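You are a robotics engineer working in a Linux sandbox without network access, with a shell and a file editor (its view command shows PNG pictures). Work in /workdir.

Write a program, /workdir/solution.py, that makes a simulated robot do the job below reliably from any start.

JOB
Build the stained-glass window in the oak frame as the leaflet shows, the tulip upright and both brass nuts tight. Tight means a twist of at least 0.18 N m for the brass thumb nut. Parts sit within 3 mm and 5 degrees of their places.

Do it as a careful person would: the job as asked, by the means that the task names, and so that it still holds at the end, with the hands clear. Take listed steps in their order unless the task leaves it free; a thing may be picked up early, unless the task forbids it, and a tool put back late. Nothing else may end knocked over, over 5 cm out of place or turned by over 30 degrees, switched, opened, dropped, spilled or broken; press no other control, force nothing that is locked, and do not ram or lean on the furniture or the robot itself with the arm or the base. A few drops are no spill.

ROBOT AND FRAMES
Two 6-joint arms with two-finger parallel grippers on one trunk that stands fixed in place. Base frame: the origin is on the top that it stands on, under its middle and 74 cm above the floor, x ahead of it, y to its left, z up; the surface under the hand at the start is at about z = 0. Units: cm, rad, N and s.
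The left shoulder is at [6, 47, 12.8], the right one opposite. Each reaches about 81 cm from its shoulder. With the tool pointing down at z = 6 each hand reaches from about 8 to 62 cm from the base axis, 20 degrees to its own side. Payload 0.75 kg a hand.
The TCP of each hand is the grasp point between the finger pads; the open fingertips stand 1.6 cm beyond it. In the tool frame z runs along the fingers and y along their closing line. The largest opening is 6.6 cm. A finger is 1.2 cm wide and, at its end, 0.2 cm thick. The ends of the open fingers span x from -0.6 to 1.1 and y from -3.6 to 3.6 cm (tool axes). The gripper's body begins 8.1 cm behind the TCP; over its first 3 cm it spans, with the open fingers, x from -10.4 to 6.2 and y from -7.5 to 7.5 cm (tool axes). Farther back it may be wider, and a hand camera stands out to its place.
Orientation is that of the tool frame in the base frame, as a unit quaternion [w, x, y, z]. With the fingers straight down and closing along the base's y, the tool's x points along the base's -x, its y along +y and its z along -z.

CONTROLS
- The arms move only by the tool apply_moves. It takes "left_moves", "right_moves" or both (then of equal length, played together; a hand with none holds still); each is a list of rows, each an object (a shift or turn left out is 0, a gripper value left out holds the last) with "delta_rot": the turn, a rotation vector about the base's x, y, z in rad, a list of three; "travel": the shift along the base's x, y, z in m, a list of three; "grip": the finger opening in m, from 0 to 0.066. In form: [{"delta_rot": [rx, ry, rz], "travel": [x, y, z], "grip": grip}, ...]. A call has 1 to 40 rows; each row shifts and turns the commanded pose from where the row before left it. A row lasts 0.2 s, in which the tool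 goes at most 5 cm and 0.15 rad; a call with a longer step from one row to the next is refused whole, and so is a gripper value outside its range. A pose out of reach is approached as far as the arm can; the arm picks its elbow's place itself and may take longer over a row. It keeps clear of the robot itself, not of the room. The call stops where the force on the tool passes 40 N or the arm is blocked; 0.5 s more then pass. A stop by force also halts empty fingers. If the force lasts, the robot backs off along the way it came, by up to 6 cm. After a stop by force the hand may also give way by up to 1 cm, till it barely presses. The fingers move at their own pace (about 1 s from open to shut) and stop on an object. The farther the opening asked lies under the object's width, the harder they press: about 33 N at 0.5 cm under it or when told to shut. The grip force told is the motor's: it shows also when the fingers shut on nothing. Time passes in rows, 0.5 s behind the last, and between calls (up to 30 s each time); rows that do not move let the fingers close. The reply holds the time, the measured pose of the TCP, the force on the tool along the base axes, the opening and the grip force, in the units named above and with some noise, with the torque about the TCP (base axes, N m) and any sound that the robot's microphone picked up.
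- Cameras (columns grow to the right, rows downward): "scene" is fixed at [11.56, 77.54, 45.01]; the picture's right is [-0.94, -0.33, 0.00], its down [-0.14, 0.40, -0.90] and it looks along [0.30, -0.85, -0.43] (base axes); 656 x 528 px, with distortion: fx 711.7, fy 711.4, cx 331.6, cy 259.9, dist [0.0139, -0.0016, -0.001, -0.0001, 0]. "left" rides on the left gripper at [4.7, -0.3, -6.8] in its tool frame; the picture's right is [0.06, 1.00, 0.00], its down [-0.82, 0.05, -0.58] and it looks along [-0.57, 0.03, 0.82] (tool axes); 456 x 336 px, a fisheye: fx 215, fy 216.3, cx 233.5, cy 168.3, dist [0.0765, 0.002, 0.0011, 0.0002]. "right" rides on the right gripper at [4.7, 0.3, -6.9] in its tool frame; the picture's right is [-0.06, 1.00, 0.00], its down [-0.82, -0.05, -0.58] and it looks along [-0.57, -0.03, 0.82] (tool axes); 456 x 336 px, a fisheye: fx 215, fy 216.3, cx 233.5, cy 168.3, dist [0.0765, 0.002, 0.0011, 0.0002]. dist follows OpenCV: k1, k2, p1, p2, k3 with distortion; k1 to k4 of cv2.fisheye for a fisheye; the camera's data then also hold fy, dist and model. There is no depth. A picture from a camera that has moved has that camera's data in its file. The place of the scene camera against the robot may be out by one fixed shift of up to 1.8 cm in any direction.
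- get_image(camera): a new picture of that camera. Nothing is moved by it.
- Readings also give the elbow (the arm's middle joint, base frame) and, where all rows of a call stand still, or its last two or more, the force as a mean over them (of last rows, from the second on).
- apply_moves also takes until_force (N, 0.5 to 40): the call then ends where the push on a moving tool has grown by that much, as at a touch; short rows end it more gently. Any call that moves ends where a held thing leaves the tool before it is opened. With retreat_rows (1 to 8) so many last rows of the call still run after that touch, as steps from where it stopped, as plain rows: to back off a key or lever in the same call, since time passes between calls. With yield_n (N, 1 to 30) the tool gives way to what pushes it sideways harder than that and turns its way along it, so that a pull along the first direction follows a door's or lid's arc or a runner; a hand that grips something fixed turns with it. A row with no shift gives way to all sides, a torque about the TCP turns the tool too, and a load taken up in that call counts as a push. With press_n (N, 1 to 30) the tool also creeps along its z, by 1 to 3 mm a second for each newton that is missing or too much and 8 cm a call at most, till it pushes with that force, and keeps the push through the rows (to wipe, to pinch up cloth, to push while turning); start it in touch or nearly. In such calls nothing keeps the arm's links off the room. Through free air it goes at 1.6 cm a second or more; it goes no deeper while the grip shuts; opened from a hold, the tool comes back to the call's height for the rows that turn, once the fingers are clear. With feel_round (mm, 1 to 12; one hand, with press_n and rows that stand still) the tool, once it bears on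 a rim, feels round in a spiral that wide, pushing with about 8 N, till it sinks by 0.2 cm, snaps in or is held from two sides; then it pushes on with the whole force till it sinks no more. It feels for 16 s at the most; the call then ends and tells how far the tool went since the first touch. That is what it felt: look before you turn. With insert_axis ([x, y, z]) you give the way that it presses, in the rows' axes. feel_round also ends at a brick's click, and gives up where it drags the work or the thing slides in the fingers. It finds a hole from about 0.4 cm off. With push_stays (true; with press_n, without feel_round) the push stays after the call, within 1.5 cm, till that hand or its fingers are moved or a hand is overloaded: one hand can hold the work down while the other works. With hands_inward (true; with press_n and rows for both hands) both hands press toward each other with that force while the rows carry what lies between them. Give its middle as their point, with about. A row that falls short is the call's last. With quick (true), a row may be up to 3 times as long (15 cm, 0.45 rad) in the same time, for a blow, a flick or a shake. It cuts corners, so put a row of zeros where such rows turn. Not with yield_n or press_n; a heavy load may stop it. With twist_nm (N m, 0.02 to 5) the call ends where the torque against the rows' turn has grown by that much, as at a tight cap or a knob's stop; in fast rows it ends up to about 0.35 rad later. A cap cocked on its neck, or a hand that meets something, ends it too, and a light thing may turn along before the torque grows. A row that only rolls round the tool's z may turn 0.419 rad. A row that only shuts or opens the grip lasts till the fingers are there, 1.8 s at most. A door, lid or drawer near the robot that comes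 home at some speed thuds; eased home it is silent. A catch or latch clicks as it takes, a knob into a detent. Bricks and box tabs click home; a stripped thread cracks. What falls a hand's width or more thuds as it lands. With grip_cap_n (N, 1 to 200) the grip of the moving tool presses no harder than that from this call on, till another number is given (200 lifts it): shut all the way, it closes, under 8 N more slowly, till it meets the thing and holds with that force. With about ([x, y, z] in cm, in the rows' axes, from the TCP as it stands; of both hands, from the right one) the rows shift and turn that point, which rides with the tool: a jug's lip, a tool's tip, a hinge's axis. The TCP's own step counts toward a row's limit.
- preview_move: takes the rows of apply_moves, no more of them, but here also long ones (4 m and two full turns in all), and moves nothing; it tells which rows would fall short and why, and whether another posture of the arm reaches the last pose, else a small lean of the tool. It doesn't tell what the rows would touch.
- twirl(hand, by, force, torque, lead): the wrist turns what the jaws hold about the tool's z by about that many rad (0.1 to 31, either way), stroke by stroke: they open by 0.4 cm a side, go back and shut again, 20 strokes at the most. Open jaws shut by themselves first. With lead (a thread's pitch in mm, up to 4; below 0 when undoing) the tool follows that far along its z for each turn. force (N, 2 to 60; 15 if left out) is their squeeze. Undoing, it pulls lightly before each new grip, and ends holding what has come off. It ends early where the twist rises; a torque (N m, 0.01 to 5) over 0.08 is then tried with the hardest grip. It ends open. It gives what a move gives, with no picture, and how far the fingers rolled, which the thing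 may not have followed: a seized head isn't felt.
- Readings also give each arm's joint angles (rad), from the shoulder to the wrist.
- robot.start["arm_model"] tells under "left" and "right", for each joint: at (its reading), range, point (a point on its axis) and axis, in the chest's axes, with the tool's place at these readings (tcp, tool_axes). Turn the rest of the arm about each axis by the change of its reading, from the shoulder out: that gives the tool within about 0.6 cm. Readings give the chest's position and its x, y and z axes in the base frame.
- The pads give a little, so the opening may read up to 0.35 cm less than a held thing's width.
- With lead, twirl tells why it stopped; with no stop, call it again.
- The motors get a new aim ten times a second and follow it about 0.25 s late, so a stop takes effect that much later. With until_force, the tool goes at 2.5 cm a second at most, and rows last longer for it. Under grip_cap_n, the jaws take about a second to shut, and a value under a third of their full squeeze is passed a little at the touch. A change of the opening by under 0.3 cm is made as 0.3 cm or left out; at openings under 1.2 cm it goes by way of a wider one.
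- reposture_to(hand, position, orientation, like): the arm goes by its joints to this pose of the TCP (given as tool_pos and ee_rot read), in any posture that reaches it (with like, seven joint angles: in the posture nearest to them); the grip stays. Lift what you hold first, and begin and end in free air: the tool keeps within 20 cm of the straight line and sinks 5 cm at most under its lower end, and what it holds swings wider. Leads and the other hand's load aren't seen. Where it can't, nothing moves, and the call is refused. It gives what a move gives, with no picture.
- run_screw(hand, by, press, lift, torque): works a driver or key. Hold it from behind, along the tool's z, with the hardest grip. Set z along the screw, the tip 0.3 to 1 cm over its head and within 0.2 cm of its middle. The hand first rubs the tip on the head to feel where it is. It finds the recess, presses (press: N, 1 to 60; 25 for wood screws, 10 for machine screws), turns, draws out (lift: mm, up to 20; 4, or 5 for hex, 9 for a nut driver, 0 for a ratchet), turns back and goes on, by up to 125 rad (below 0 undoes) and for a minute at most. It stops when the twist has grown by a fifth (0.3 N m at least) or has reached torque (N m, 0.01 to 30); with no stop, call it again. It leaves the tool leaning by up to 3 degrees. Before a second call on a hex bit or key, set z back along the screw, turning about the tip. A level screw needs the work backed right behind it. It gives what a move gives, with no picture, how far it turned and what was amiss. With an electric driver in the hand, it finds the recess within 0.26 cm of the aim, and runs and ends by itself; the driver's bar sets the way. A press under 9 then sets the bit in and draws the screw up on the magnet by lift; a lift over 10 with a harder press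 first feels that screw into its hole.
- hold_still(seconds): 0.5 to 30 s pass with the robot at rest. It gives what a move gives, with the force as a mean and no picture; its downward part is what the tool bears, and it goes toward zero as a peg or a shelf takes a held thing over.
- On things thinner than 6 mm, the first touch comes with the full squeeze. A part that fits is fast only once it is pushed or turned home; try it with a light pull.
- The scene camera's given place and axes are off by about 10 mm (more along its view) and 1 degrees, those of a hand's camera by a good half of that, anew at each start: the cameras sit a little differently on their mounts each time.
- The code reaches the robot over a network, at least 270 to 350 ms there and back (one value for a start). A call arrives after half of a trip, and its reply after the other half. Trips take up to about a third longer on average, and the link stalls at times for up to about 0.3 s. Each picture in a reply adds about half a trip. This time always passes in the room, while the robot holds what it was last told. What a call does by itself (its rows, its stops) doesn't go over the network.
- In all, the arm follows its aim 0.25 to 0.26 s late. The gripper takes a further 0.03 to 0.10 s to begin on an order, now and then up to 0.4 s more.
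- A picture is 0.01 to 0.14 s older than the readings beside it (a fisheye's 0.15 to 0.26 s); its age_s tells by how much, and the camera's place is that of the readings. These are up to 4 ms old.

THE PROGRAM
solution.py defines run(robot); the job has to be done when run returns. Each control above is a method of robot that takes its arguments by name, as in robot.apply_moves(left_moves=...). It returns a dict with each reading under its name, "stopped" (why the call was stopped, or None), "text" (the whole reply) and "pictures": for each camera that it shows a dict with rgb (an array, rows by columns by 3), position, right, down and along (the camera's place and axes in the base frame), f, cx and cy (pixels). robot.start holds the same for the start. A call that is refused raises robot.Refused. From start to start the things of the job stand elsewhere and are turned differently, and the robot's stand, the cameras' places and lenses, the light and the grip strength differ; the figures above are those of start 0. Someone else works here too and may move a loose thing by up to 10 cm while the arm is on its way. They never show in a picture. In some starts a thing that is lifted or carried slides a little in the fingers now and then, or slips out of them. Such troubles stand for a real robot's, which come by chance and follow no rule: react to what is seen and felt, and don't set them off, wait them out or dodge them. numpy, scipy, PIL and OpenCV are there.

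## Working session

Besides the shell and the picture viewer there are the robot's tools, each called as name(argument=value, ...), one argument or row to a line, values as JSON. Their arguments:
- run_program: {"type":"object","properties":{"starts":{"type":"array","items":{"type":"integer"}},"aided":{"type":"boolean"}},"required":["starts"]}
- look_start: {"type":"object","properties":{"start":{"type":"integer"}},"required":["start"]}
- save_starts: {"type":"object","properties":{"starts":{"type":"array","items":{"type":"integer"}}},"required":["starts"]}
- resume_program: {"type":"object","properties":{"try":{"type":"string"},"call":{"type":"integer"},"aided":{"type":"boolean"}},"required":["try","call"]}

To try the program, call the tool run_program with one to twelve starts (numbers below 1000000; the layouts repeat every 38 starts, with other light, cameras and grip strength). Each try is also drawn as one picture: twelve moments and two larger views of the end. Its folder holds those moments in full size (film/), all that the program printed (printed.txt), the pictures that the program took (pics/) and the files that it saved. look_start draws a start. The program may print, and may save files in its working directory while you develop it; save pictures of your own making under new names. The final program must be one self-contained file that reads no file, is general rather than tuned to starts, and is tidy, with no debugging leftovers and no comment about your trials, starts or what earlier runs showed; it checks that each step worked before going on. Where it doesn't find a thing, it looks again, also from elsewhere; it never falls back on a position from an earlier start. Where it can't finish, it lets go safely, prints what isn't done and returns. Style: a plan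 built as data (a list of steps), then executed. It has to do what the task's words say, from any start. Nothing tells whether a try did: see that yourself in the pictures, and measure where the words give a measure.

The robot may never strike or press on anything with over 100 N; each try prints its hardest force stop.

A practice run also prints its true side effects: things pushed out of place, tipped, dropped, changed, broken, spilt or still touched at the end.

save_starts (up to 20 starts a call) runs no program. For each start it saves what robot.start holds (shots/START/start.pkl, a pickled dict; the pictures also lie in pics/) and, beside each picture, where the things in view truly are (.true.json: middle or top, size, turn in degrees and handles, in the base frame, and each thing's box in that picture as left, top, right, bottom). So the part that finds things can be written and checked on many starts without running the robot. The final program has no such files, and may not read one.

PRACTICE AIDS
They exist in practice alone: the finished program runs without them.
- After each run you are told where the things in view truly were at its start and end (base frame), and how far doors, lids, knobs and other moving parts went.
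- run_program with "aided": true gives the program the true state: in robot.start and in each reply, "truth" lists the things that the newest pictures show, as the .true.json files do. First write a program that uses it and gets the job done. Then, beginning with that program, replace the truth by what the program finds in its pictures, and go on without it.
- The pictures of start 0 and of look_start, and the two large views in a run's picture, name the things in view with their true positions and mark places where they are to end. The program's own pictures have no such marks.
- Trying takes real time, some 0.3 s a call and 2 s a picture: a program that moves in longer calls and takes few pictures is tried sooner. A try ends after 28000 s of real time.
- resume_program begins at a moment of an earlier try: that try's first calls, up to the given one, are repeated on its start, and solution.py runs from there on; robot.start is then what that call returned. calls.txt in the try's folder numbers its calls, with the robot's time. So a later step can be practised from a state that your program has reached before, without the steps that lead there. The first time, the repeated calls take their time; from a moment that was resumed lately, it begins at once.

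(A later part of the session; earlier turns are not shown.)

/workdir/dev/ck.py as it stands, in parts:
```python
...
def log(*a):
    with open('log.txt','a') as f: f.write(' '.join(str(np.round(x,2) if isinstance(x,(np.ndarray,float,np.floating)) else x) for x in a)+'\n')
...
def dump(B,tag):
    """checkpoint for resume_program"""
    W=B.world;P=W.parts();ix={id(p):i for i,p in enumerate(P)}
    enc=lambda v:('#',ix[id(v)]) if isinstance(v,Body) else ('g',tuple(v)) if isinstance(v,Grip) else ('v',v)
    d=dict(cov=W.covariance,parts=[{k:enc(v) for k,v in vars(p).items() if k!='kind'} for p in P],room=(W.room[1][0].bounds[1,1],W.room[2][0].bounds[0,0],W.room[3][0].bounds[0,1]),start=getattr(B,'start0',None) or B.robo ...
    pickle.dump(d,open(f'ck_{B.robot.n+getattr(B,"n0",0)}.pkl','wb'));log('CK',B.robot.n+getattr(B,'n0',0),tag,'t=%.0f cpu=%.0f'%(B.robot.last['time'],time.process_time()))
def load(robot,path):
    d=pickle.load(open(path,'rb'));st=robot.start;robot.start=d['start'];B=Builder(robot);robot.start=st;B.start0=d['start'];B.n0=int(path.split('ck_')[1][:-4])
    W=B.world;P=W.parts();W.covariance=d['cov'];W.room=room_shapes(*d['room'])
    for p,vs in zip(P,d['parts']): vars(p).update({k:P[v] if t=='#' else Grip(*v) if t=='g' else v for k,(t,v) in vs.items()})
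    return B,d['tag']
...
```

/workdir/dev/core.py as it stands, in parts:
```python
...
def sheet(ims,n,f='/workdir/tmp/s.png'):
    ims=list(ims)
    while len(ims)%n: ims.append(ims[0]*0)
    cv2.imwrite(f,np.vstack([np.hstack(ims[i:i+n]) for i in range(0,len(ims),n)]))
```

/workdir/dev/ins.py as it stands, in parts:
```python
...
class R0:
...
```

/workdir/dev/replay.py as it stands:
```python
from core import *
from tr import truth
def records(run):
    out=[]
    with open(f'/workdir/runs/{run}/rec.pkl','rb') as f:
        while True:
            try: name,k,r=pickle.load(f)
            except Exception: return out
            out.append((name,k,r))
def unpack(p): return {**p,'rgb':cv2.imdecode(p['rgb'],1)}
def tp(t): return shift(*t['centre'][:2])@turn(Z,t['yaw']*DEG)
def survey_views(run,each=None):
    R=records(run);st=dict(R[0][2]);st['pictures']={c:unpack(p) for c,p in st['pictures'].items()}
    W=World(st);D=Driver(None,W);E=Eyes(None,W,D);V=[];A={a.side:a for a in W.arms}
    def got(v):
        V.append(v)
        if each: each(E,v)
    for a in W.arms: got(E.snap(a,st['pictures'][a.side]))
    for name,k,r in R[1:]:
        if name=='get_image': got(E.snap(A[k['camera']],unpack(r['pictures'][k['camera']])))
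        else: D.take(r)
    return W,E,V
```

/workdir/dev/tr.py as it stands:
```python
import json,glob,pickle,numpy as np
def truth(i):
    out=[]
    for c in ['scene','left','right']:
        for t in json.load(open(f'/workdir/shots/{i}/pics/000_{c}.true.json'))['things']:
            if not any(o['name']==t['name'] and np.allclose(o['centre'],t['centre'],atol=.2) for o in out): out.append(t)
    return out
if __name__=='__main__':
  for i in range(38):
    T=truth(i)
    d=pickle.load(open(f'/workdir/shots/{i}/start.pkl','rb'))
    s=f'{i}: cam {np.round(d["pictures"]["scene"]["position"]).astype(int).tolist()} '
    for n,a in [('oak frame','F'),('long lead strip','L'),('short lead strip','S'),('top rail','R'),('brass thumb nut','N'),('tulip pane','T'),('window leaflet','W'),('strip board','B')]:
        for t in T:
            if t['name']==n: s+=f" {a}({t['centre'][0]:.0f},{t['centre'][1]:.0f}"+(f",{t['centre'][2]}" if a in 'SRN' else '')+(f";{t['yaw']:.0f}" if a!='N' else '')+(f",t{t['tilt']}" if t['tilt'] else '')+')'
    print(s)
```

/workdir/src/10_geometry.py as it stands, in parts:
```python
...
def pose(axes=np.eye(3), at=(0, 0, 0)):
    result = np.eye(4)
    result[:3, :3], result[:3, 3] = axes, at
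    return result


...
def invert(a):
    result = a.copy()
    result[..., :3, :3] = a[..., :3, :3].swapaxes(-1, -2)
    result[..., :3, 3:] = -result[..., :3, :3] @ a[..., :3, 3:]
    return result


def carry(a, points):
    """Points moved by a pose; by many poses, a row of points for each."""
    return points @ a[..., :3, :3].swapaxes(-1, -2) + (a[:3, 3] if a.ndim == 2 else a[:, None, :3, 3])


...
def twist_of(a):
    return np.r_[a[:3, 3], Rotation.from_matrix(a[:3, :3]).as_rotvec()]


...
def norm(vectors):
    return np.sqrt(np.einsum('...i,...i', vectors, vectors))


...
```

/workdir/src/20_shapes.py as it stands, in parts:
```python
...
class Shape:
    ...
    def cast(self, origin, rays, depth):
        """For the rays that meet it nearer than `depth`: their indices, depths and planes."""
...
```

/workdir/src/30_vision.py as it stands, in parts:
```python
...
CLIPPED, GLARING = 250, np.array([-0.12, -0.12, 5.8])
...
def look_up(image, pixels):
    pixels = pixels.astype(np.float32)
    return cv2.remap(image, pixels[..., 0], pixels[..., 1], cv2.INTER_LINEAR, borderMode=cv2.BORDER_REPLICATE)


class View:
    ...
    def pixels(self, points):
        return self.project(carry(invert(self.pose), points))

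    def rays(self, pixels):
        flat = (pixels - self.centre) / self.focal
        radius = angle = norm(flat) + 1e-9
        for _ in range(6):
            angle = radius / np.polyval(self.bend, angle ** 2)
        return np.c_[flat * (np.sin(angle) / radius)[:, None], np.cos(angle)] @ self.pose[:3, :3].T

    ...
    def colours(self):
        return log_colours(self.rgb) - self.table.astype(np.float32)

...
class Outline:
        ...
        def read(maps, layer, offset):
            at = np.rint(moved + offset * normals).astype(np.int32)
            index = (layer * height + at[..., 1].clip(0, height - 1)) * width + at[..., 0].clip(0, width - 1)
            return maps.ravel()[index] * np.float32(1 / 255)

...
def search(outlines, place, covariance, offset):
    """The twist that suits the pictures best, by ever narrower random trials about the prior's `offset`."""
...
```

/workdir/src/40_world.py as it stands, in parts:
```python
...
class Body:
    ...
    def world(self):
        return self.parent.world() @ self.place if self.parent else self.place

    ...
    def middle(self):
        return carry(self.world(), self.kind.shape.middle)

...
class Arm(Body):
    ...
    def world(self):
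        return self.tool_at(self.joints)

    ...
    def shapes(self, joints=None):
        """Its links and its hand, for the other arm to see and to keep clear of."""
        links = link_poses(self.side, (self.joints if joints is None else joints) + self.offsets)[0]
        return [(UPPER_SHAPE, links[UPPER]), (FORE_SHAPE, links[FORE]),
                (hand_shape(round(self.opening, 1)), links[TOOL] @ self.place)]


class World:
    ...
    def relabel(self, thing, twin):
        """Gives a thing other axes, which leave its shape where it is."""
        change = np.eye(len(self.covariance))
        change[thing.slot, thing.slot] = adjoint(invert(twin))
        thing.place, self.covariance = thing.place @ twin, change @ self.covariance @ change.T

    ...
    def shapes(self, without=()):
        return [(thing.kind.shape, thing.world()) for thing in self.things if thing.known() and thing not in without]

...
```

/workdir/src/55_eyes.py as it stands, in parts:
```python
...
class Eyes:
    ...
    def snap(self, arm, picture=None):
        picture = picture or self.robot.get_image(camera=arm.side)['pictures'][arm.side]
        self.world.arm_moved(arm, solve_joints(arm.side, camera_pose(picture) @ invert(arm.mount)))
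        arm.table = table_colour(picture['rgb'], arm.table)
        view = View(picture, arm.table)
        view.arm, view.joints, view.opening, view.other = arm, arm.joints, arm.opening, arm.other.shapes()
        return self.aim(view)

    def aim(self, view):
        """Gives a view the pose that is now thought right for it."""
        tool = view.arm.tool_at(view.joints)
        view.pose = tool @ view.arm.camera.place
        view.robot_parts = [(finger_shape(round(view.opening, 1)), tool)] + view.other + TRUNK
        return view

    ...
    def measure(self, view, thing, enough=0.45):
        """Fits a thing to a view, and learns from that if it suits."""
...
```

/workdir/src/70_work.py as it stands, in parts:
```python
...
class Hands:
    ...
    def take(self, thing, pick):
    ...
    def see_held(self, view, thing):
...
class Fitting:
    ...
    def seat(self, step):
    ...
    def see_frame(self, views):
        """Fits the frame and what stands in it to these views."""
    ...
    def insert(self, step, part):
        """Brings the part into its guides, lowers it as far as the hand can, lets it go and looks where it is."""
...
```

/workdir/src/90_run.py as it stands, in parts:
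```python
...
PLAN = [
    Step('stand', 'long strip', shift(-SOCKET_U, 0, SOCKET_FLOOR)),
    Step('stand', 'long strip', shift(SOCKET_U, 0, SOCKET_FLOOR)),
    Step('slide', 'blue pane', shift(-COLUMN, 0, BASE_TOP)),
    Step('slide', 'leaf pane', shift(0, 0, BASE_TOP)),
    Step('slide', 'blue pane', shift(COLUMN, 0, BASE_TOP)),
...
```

```bash
cd /workdir/dev; cat > hv2.py <<'E'
from ins import *
def case(f):
    run,ck,k,first,calls=pickle.load(open(f,'rb'))
    B,_=load(R0(None),f'/workdir/runs/{run}/ck_{ck}.pkl');W,F,E,D=B.world,B.fitting,B.eyes,B.driver
    step=PLAN[k];arm=[a for a in W.arms if a.load][0];part=arm.load;A={a.side:a for a in W.arms};V=[]
    for n,kk,r in calls:
        if n=='get_image':
            if not V:
                tw=min(part.kind.twins,key=lambda t:norm(twist_of(invert(F.seat(step).place)@part.world()@t)[3:]));W.relabel(part,tw)
            V.append(E.snap(A[kk['camera']],unpack(r['pictures'][kk['camera']])));T=r.get('truth') or []
            if len(V)==2: break
        else: D.take(r)
    T=[t for t in T if part.name.split()[0] in t['name'] and norm(part.middle()-t['centre'])<6]
    T=min(T,key=lambda t:norm(part.middle()-t['centre'])) if T else None
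    if V[0].arm is not arm or V[1].arm is arm: return None
    return B,step,part,V[0],V[1],T
if __name__=='__main__':
    out={}
    grid=np.array([[(x,0,z) for x in np.linspace(-3,3,60)] for z in np.linspace(7.6,0,76)])
    for f in sorted(glob.glob('/workdir/tmp/held/*')):
        k=int(f[:-4].split('_')[-1])
        if 'pane' not in PLAN[k].part: continue
        c=case(f)
        if not c: continue
        B,step,part,own,other,T=c
        try: B.fitting.see_frame([own,other])
        except Trouble: continue
        B.hands.see_held(other,part);q=B.eyes.measure(other,part).quality
        B.eyes.aim(other);pts=carry(part.world(),grid.reshape(-1,3));px=other.pixels(pts)
        free=other.cast(other.rays(px),B.world.shapes()+other.robot_parts)[0]>norm(pts-other.pose[:3,3])-.8
        out.setdefault(part.name,[]).append((os.path.basename(f),q,look_up(other.rgb.astype(np.float32),px.reshape(76,60,2)),look_up(other.colours(),px.reshape(76,60,2)),free.reshape(76,60),other.table is GLARING))
    pickle.dump(out,open('/workdir/tmp/faces.pkl','wb'))
    ims=[]
    for n,L in out.items():
        print(n,np.sort([l[1] for l in L]))
        ims+=[cv2.resize(np.clip(l[2],0,255).astype(np.uint8)[:,:,::-1],None,fx=1.5,fy=1.5) for l in L[:16]]
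        while len(ims)%16: ims.append(ims[0]*0)
    sheet(ims,16)
E
time python3 hv2.py
```

```text
blue pane [0.1  0.32 0.37 0.38 0.4  0.43 0.5  0.54 0.55 0.56 0.57 0.59 0.6  0.6  0.61 0.64 0.65 0.66 0.69 0.69 0.71 0.72 0.78 0.78 0.8  0.8  0.81 0.83 0.83 0.83 0.84 0.85 0.86 0.86 0.87 0.88 0.88 0.89 0.89
 0.9  0.93 0.94 0.96 0.96 0.97 0.97 0.97 0.97 0.97 0.98]
leaf pane [0.32 0.36 0.43 0.51 0.53 0.53 0.55 0.58 0.61 0.63 0.7  0.76 0.77 0.8  0.84 0.86 0.87 0.89 0.91 0.92]
amber pane [0.04 0.07 0.07 0.08 0.1  0.11 0.11 0.11 0.14 0.23 0.25 0.44 0.48 0.5  0.52 0.54 0.56 0.58 0.6  0.6  0.63 0.64 0.65 0.67 0.67 0.68 0.7  0.71 0.77 0.78 0.84 0.86 0.86 0.87 0.87 0.88 0.88 0.9  0.93
 0.93 0.97 0.98]
tulip pane [0.42 0.42 0.45 0.52 0.56 0.65 0.73 0.76 0.77 0.77 0.79 0.88 0.9  0.94 0.96 0.97 0.97]
real	1m13.973s
user	1m8.968s
sys	0m1.977s
```

View /workdir/tmp/s.png

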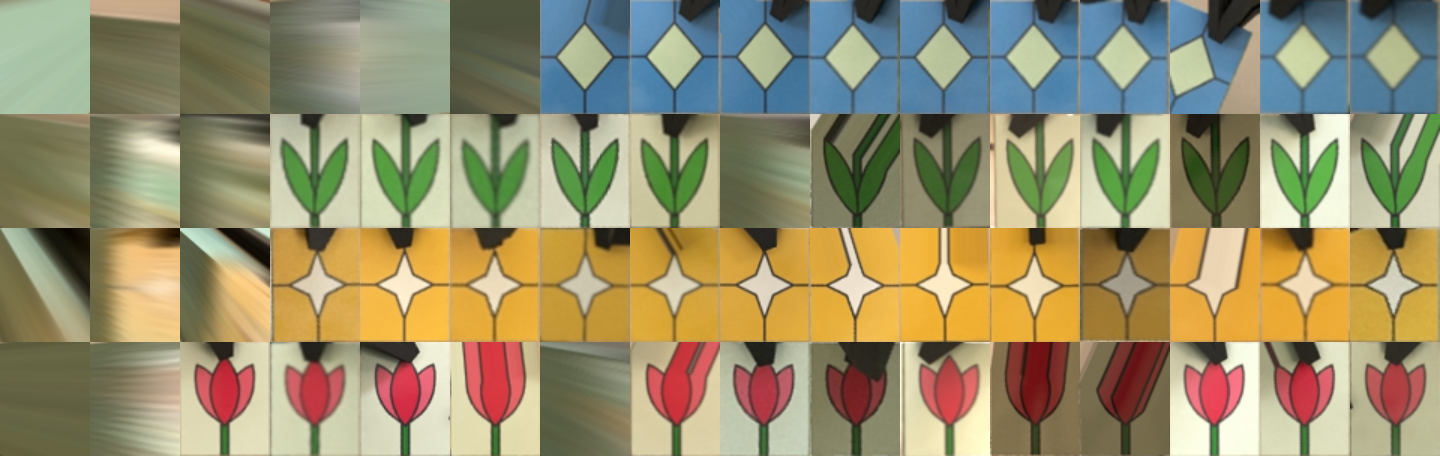

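```bash
cd /workdir; sed -n '/CK 3[0-9] (0, .held/,/TROUBLE/p' runs/021_start432/log.txt | grep -v "   try" | cut -c1-150 | head -90; cat tmp/lay_new.txt
```

```text
CK 35 (0, 'held') t=118 cpu=24
  pic 35 r  lo0.83
 over 37 release 0.0 lean 71 frame-err [-0.13  0.07]
  see 38 left True 29.14 [0.57 0.61 0.55]
    held-err 39 [-0.02 -0.03 -0.09] tilt 1 1
   SLIDE 0.25
  hold 39 1.15 [ 0.14  0.01 -0.13  0.72  2.22  0.78]
  pic 39 r  lo0.76 lo0.77
    held-err 40 [ 0.11 -0.19 -0.12] tilt 1 1
  pic 40 l  oa0.64 oa0.64 lo0.63 lo0.62
    at 41 -0.1 [0.02 0.02] z [3.31 3.3 ] F [ 1.03 -0.31  1.36]
    held-err 42 [-0.22  0.06 -0.  ] tilt 0 0
   SLIDE 0.5
  hold 42 1.15 [-0.03  0.01 -0.26  0.85  0.77  0.73]
  pic 42 r  lo0.77 lo0.76
    held-err 43 [-0.18  0.02  0.32] tilt 0 1
   aim 0 [0. 0.]
  pic 43 l  oa0.64 oa0.65 lo0.63 lo0.66
    at 44 0.13 [0.06 0.06] z [2.99 2.99] F [ 1.52 -1.14  3.91]
    at 45 0.1 [-0.02 -0.03] z [3.   2.99] F [ 1.03 -1.41  6.25]
    at 46 0.07 [-0. -0.] z [2.97 2.98] F [ 1.57 -1.38  5.55]
    at 47 0.29 [0.73 0.72] z [2.93 2.94] F [-0.38 -1.52 22.18]
    at 48 -0.14 [-0.02 -0.02] z [3.07 3.07] F [-0.61  0.65 -5.38]
   aim 1 [0. 0.]
    at 49 -0.01 [0.14 0.14] z [2.94 2.93] F [ 1.85 -1.04  3.92]
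    at 50 0.09 [-0.02 -0.03] z [2.95 2.95] F [ 1.33 -0.96  4.22]
    at 51 -0.0 [-0.17 -0.17] z [2.96 2.96] F [ 1.16 -1.36  4.15]
    at 52 -0.01 [0.08 0.08] z [2.96 2.96] F [ 1.37 -1.    2.9 ]
    at 53 0.21 [0.74 0.73] z [2.92 2.91] F [-1.13 -1.56 20.81]
    at 54 -0.05 [0.09 0.09] z [3.12 3.11] F [-0.07  0.84 -5.68]
   aim 2 [0. 0.]
    at 55 0.04 [-0.04 -0.04] z [3.05 3.06] F [ 1.21 -0.49  1.82]
    at 56 0.2 [0.71 0.7 ] z [2.85 2.84] F [ 0.02 -0.9  17.75]
    at 57 -0.09 [-0.01 -0.02] z [3.2  3.19] F [-0.03  0.57 -5.37]
   aim 3 [0. 0.]
    at 58 0.04 [-0.06 -0.06] z [2.99 2.99] F [ 1.17 -0.4   2.  ]
    at 59 0.11 [0.5  0.49] z [2.75 2.75] F [-0.65  0.07 15.56]
    at 60 -0.17 [0.08 0.08] z [3.22 3.21] F [ 0.35  0.9  -5.26]
  see 62 left True 35.33 [ 0.9  -0.15  0.41]
    at 63 0.21 [-0.15 -0.15] z [3.3  3.31] F [ 1.   -0.09  1.48]
    held-err 64 [-0.92  0.75  0.11] tilt 11 0
   SLIDE 1.0
  hold 64 1.15 [-0.73 -0.   -0.13  0.92 13.5   1.17]
  pic 64 r  lo0.68 lo0.80 lo0.78
    held-err 65 [-0.12 -0.05  0.76] tilt 11 13
   aim 4 [0. 0.]
  pic 65 l  oa0.67 oa0.67 lo0.55 lo0.54
    at 66 0.07 [0.16 0.15] z [3.26 3.26] F [ 0.56 -1.5  10.35]
    at 67 0.18 [0.18 0.18] z [3.24 3.24] F [ 0.92 -0.47 15.09]
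    at 68 -0.14 [0.21 0.21] z [3.18 3.16] F [-0.45 -0.56 18.35]
    at 69 0.1 [0.2  0.21] z [3.14 3.15] F [-0.98  0.39 21.11]
    at 70 0.13 [0.16 0.16] z [2.09 2.1 ] F [-1.5   0.33 21.3 ]
    at 71 0.12 [0.15 0.14] z [1.56 1.57] F [-1.03  0.15 21.82]
    at 72 0.11 [0.12 0.12] z [0.39 0.4 ] F [-0.88  0.36 21.38]
    TRUTH 75 long lead strip [  5.3 -15.2   2.6] 47.0 104
  pic 75 l 
  pic 76 r  oa0.86 lo0.18
  see 79 right True 17.19 [ 0.12 -0.98  0.18]
  pic 80 r  oa0.89 lo0.22
  see 81 right True 15.4 [-0.16 -0.98  0.15]
  pic 82 r  oa0.78 lo0.21
  see 83 right True 17.45 [ 0.58 -0.39  0.72]
TROUBLE 84 the long strip is not seen in its place
0 F(37,-0;88) 4B:d10.0 16s
1 F(34,-1;90) 0L:h$17 4B:h 7s
2 F(37,1;121) 7S:h 12B:s140/29 15s
3 F(24,-5;82) 6S:a 7S:a 18s
4 F(33,-3;89) 1L:$21 2B:h 7S:eh 10s
5 F(37,-3;86) 3L:d8.0 4B:hhh$20 7S:a 12B:s160/19 16s
6 F(28,-3;19) 2B:hhh$20 3L:h 4B:h 8A:h 9T:h 10A:h 12B:s119/10 13B:s119/40 5s
7 F(26,-1;170) 2B:hhhd9.0$25 8A:h$15 12B:s80/29 13B:s140/29 7s
8 F(29,1;59) 7S:h 13s
9 F(43,-17;169) 3L:h 4B:hd10.0 9T:h$18 13B:s140/40 8s
10 F(32,-7;91) 0L:$21 1L:$21 3L:h 4B:h 12B:s160/19 10s
11 F(34,0;175) 2B:d8.5 12B:s110/50 7s
12 F(20,-5;10) 3L:hhh$21 4B:h 10A:hh$15 12B:s70/40 13B:s160/10 4s
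13 F(34,-6;6) 2B:h 3L:h 4B:h 7S:h 8A:h 9T:h 10A:h 12B:s130/50 8s
14 F(14,-20;43) 1L:hh$16 3L:hh$16 13B:s100/29 4s
```

```bash
cd /workdir; cat > dev/fz.py <<'E'
import re,glob,sys,numpy as np
np.set_printoptions(precision=1,suppress=True,linewidth=220)
res={}
for d in sorted(glob.glob('/workdir/runs/'+sys.argv[1]+'_start*')):
    T=open(d+'/log.txt').read()
    for m in re.finditer(r"CK (\d+) \((\d+), 'held'\)(.*?)\n( located|TROUBLE)",T,re.S):
        k=int(m[2]);seg=m[3].split('\n');base=None;ats=[];see=False;last=[]
        for l in seg:
            if l.startswith('  see'): see=True
            if l.startswith('   aim'): last=[];b=base
            if l.startswith('    at'):
                z=np.mean([float(x) for x in re.search(r'z \[(.*?)\]',l)[1].split()]);F=float(re.search(r'F \[(.*?)\]',l)[1].split()[2])
                if see: base=F;see=False
                last.append((z,F))
        if m[4]=='TROUBLE' or not last: continue
        zs=np.array(last);hov=[i for i in range(len(zs)) if zs[i,0]>zs[0,0]-.3][-1]
        kind='LLPPPSSSPPPRNN'[k];n=1 if kind=='N' else 2
        res.setdefault(kind,[]).append((d[-3:],k,b,zs[hov,1]-b,zs[hov+1:hov+1+n,1].max()-b if len(zs)>hov+1 else 0,zs[hov+1+n:-1,1].max()-b if len(zs)>hov+2+n else 0))
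for k,L in res.items():
    a=np.array([l[2:] for l in L]);print(k);[print('  ',n,np.sort(a[:,i])[-14:]) for i,n in enumerate(('base','hover','press','lower'))];print('   base low',np.sort(a[:,0])[:6],[l[:2] for l in L if l[4]>8])
E
python3 dev/fz.py 021; python3 - <<'E'
import sys;sys.path.insert(0,'/workdir/dev')
from replay import *
R=records('021_start432');print(R[70][2].keys());print(R[70][2]['text'])
E
```

```text
L
   base [1.6 1.6 1.7 1.9 1.9 2.  2.  2.1 2.1 2.1 2.3 2.4 2.5 2.5]
   hover [-0.1 -0.1 -0.1  0.   0.1  0.1  0.2  0.2  0.3  0.3  0.4  0.8  1.9  3.4]
   press [0.2 0.3 0.3 0.4 0.4 0.4 0.5 0.5 0.5 0.6 0.6 1.8 2.2 3.8]
   lower [0. 0. 0. 0. 0. 0. 0. 0. 0. 0. 0. 0. 0. 0.]
   base low [-2.  -0.4  0.5  1.1  1.1  1.3] []
P
   base [5.7 5.7 5.7 5.8 5.9 5.9 5.9 5.9 6.  6.  6.2 6.3 6.5 7.1]
   hover [ 0.   0.1  0.1  0.1  0.2  0.2  0.2  0.7  0.8  0.8  0.9  1.1  4.5 16. ]
   press [-0.3 -0.2 -0.2 -0.2 -0.2 -0.1 -0.1  0.   0.   0.1  0.5  1.1  1.8  3.6]
   lower [-1.2 -1.1 -1.1 -1.  -0.4 -0.3 -0.   0.2  0.3  0.5  0.8  1.1  1.6  3. ]
   base low [0.4 2.2 2.4 2.6 2.8 3.2] []
S
   base [3.7 3.9 4.  4.1 4.2 4.2 4.2 4.3 4.6 4.7 4.7 4.8 4.9 5.4]
   hover [-0.4 -0.3 -0.2 -0.1  0.   0.   0.1  0.2  0.4  0.5  0.6  0.7  0.8  2.2]
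   press [-0.6 -0.5 -0.5 -0.1  0.1  0.2  0.2  0.2  0.3  0.3  0.4  0.7  0.8  1.3]
   lower [-0.9 -0.8 -0.5 -0.1  0.   0.   0.   0.   0.   0.   0.   0.   0.2  0.8]
   base low [1.7 2.  2.  2.4 2.5 2.5] []
R
   base [1.5 3.6 3.7 4.  4.1 5.1 5.6]
   hover [-1.  -0.1  0.   0.2  0.3  0.3  1.6]
   press [-1.  -0.7 -0.6 -0.6 -0.4 -0.3  1.3]
   lower [0. 0. 0. 0. 0. 0. 0.]
   base low [1.5 3.6 3.7 4.  4.1 5.1] []
N
   base [2.  2.1 2.2 2.2 2.3 3.3 3.4 3.6 3.8 4.3 4.8 5.1 5.5]
   hover [-0.3 -0.3 -0.3 -0.2 -0.  -0.   0.2  0.3  0.4  0.5  0.8  0.8  2.6]
   press [-2.6 -1.3 -1.1 -0.5 -0.5 -0.4 -0.4 -0.3 -0.3  0.1  0.5  2.2  2.3]
   lower [0. 0. 0. 0. 0. 0. 0. 0. 0. 0. 0. 0. 0.]
   base low [2.  2.1 2.2 2.2 2.3 3.3] []
dict_keys(['stopped', 'text', 'time', 'left_tool_pos', 'left_ee_rot', 'left_ft_force', 'left_mean force', 'left_wrist_torque', 'left_grip_width', 'left_grip_force', 'left_joint angles', 'left_elbow', 'right_tool_pos', 'right_ee_rot', 'right_ft_force', 'right_mean force', 'right_wrist_torque', 'right_grip_width', 'right_grip_force', 'right_joint angles', 'right_elbow', "right joints allow a turn about the tool's z of", 'chest position', 'chest axes', 'truth', 'pictures'])
time: 217.0
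left_tool_pos: [30.39, -6.41, 17.85]
left_ee_rot: [0.37, 0.864, -0.084, -0.331]
left_ft_force: [-1.6, 2.1, 0.0]
left_mean force: [-2.57, 2.29, 0.06]
left_wrist_torque: [0.0, -0.03, 0.04]
left_grip_width: 6.61
left_grip_force: 0.1
left_joint angles: [0.845, 0.81, 0.0, 0.799, 1.038, 1.534, -2.534]
left_elbow: [23.2, 27.7, 29.2]
right_tool_pos: [12.69, -22.01, 17.63]
right_ee_rot: [-0.25, 0.69, -0.311, -0.604]
right_ft_force: [-1.8, 0.3, 20.7]
right_mean force: [-1.5, 0.33, 21.3]
right_wrist_torque: [0.14, 0.5, 0.05]
right_grip_width: 1.13
right_grip_force: 32.9
right_joint angles: [0.482, -0.091, 0.0, 2.52, 1.271, 1.634, -2.428]
right_elbow: [8.8, -45.51, 43.21]
right joints allow a turn about the tool's z of: [5.411, -0.524]
chest position: [0.01, -0.01, 12.79]
chest axes: [[1.0, 0.0, 0.0001], [0.0, 1.0, -0.0001], [-0.0001, 0.0001, 1.0]]
```

```bash
cd /workdir/dev; cat > t.py <<'E'
from core import *
F=pickle.load(open('/workdir/tmp/faces.pkl','rb'))
x,z=np.meshgrid(np.linspace(-3,3,60),np.linspace(7.6,0,76));x=np.abs(x)
def blob(x,z,cx,cz,w,h,p,sl): return (np.abs(x-cx-sl*(z-cz))/w)**p+(np.abs(z-cz)/h)**p<1
M={'blue pane':[(0,3.8,2.0,2.25,1,0)],'amber pane':[(0,3.8,2.1,2.5,.65,0)],'leaf pane':[(1.35,3.4,.85,2.6,2,.33),(0,3.8,.35,9,2,0)],'tulip pane':[(0,4.3,1.0,2.1,2,0),(1.1,4.3,.85,1.9,2,.3)]}
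ims=[]
for n,L in F.items():
    L=[l for l in L if l[1]>.6 and l[4].mean()>.8]
    m=np.any([blob(x,z,*b) for b in M[n]],0)
    med=np.median([l[2] for l in L],0);C=np.array([l[3] for l in L])
    ins=(x<2.7)&(z>.3)&(z<6)
    d=np.array([np.median(c[m&ins],0)-np.median(c[~m&ins],0) for c in C]);print(n,len(L),'ground',np.median(C[:,~m&ins],(0,1)),'diff',np.median(d,0),d.std(0))
    im=cv2.resize(np.clip(med,0,255).astype(np.uint8)[:,:,::-1],None,fx=5,fy=5);mm=cv2.resize(m.astype(np.uint8),None,fx=5,fy=5,interpolation=0)
    im[cv2.morphologyEx(mm,cv2.MORPH_GRADIENT,np.ones((2,2)))>0]=(255,0,255);ims.append(im)
sheet(ims,4)
E
python3 t.py; cat ../tmp/lay_new.txt | tail -n +16
```

```text
blue pane 32 ground [-0.23  0.35 -0.14] diff [ 0.34 -0.46  0.42] [0.05 0.02 0.02]
leaf pane 12 ground [ 0.13 -0.01  0.31] diff [-0.4  -0.43 -0.35] [0.06 0.07 0.02]
amber pane 21 ground [ 0.39 -0.73  0.02] diff [-0.2   0.77  0.23] [0.01 0.11 0.03]
tulip pane 12 ground [ 0.14 -0.01  0.27] diff [ 0.75  0.23 -1.03] [0.04 0.02 0.09]
15 F(39,-2;84) 3L:d10.0 4B:h 5S:a 7S:a 12B:s150/19 13s
16 F(39,-7;1) 2B:h 3L:d10.0 4B:hhh$20 7S:a 9T:h 10A:h 12B:s119/50 6s
17 F(35,-3;87) 3L:h 4B:h 12B:s169/10 5s
18 F(29,6;17) 5S:h 6S:h 7S:h 11T:h 12B:s169/19 13B:s119/10 17s
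19 F(43,-13;15) 2B:d8.5 3L:h 4B:hd10.0 7S:a 10A:h 13B:as110/50 8s
20 F(35,-3;89) 1L:hh$17 4B:h 5s
21 F(19,-9;178) 2B:h 3L:h 4B:h 7S:h 8A:h 9T:h 10A:h 13B:s70/50 9s
22 F(32,2;7) 12B:s119/40 13B:s119/10 5s
```

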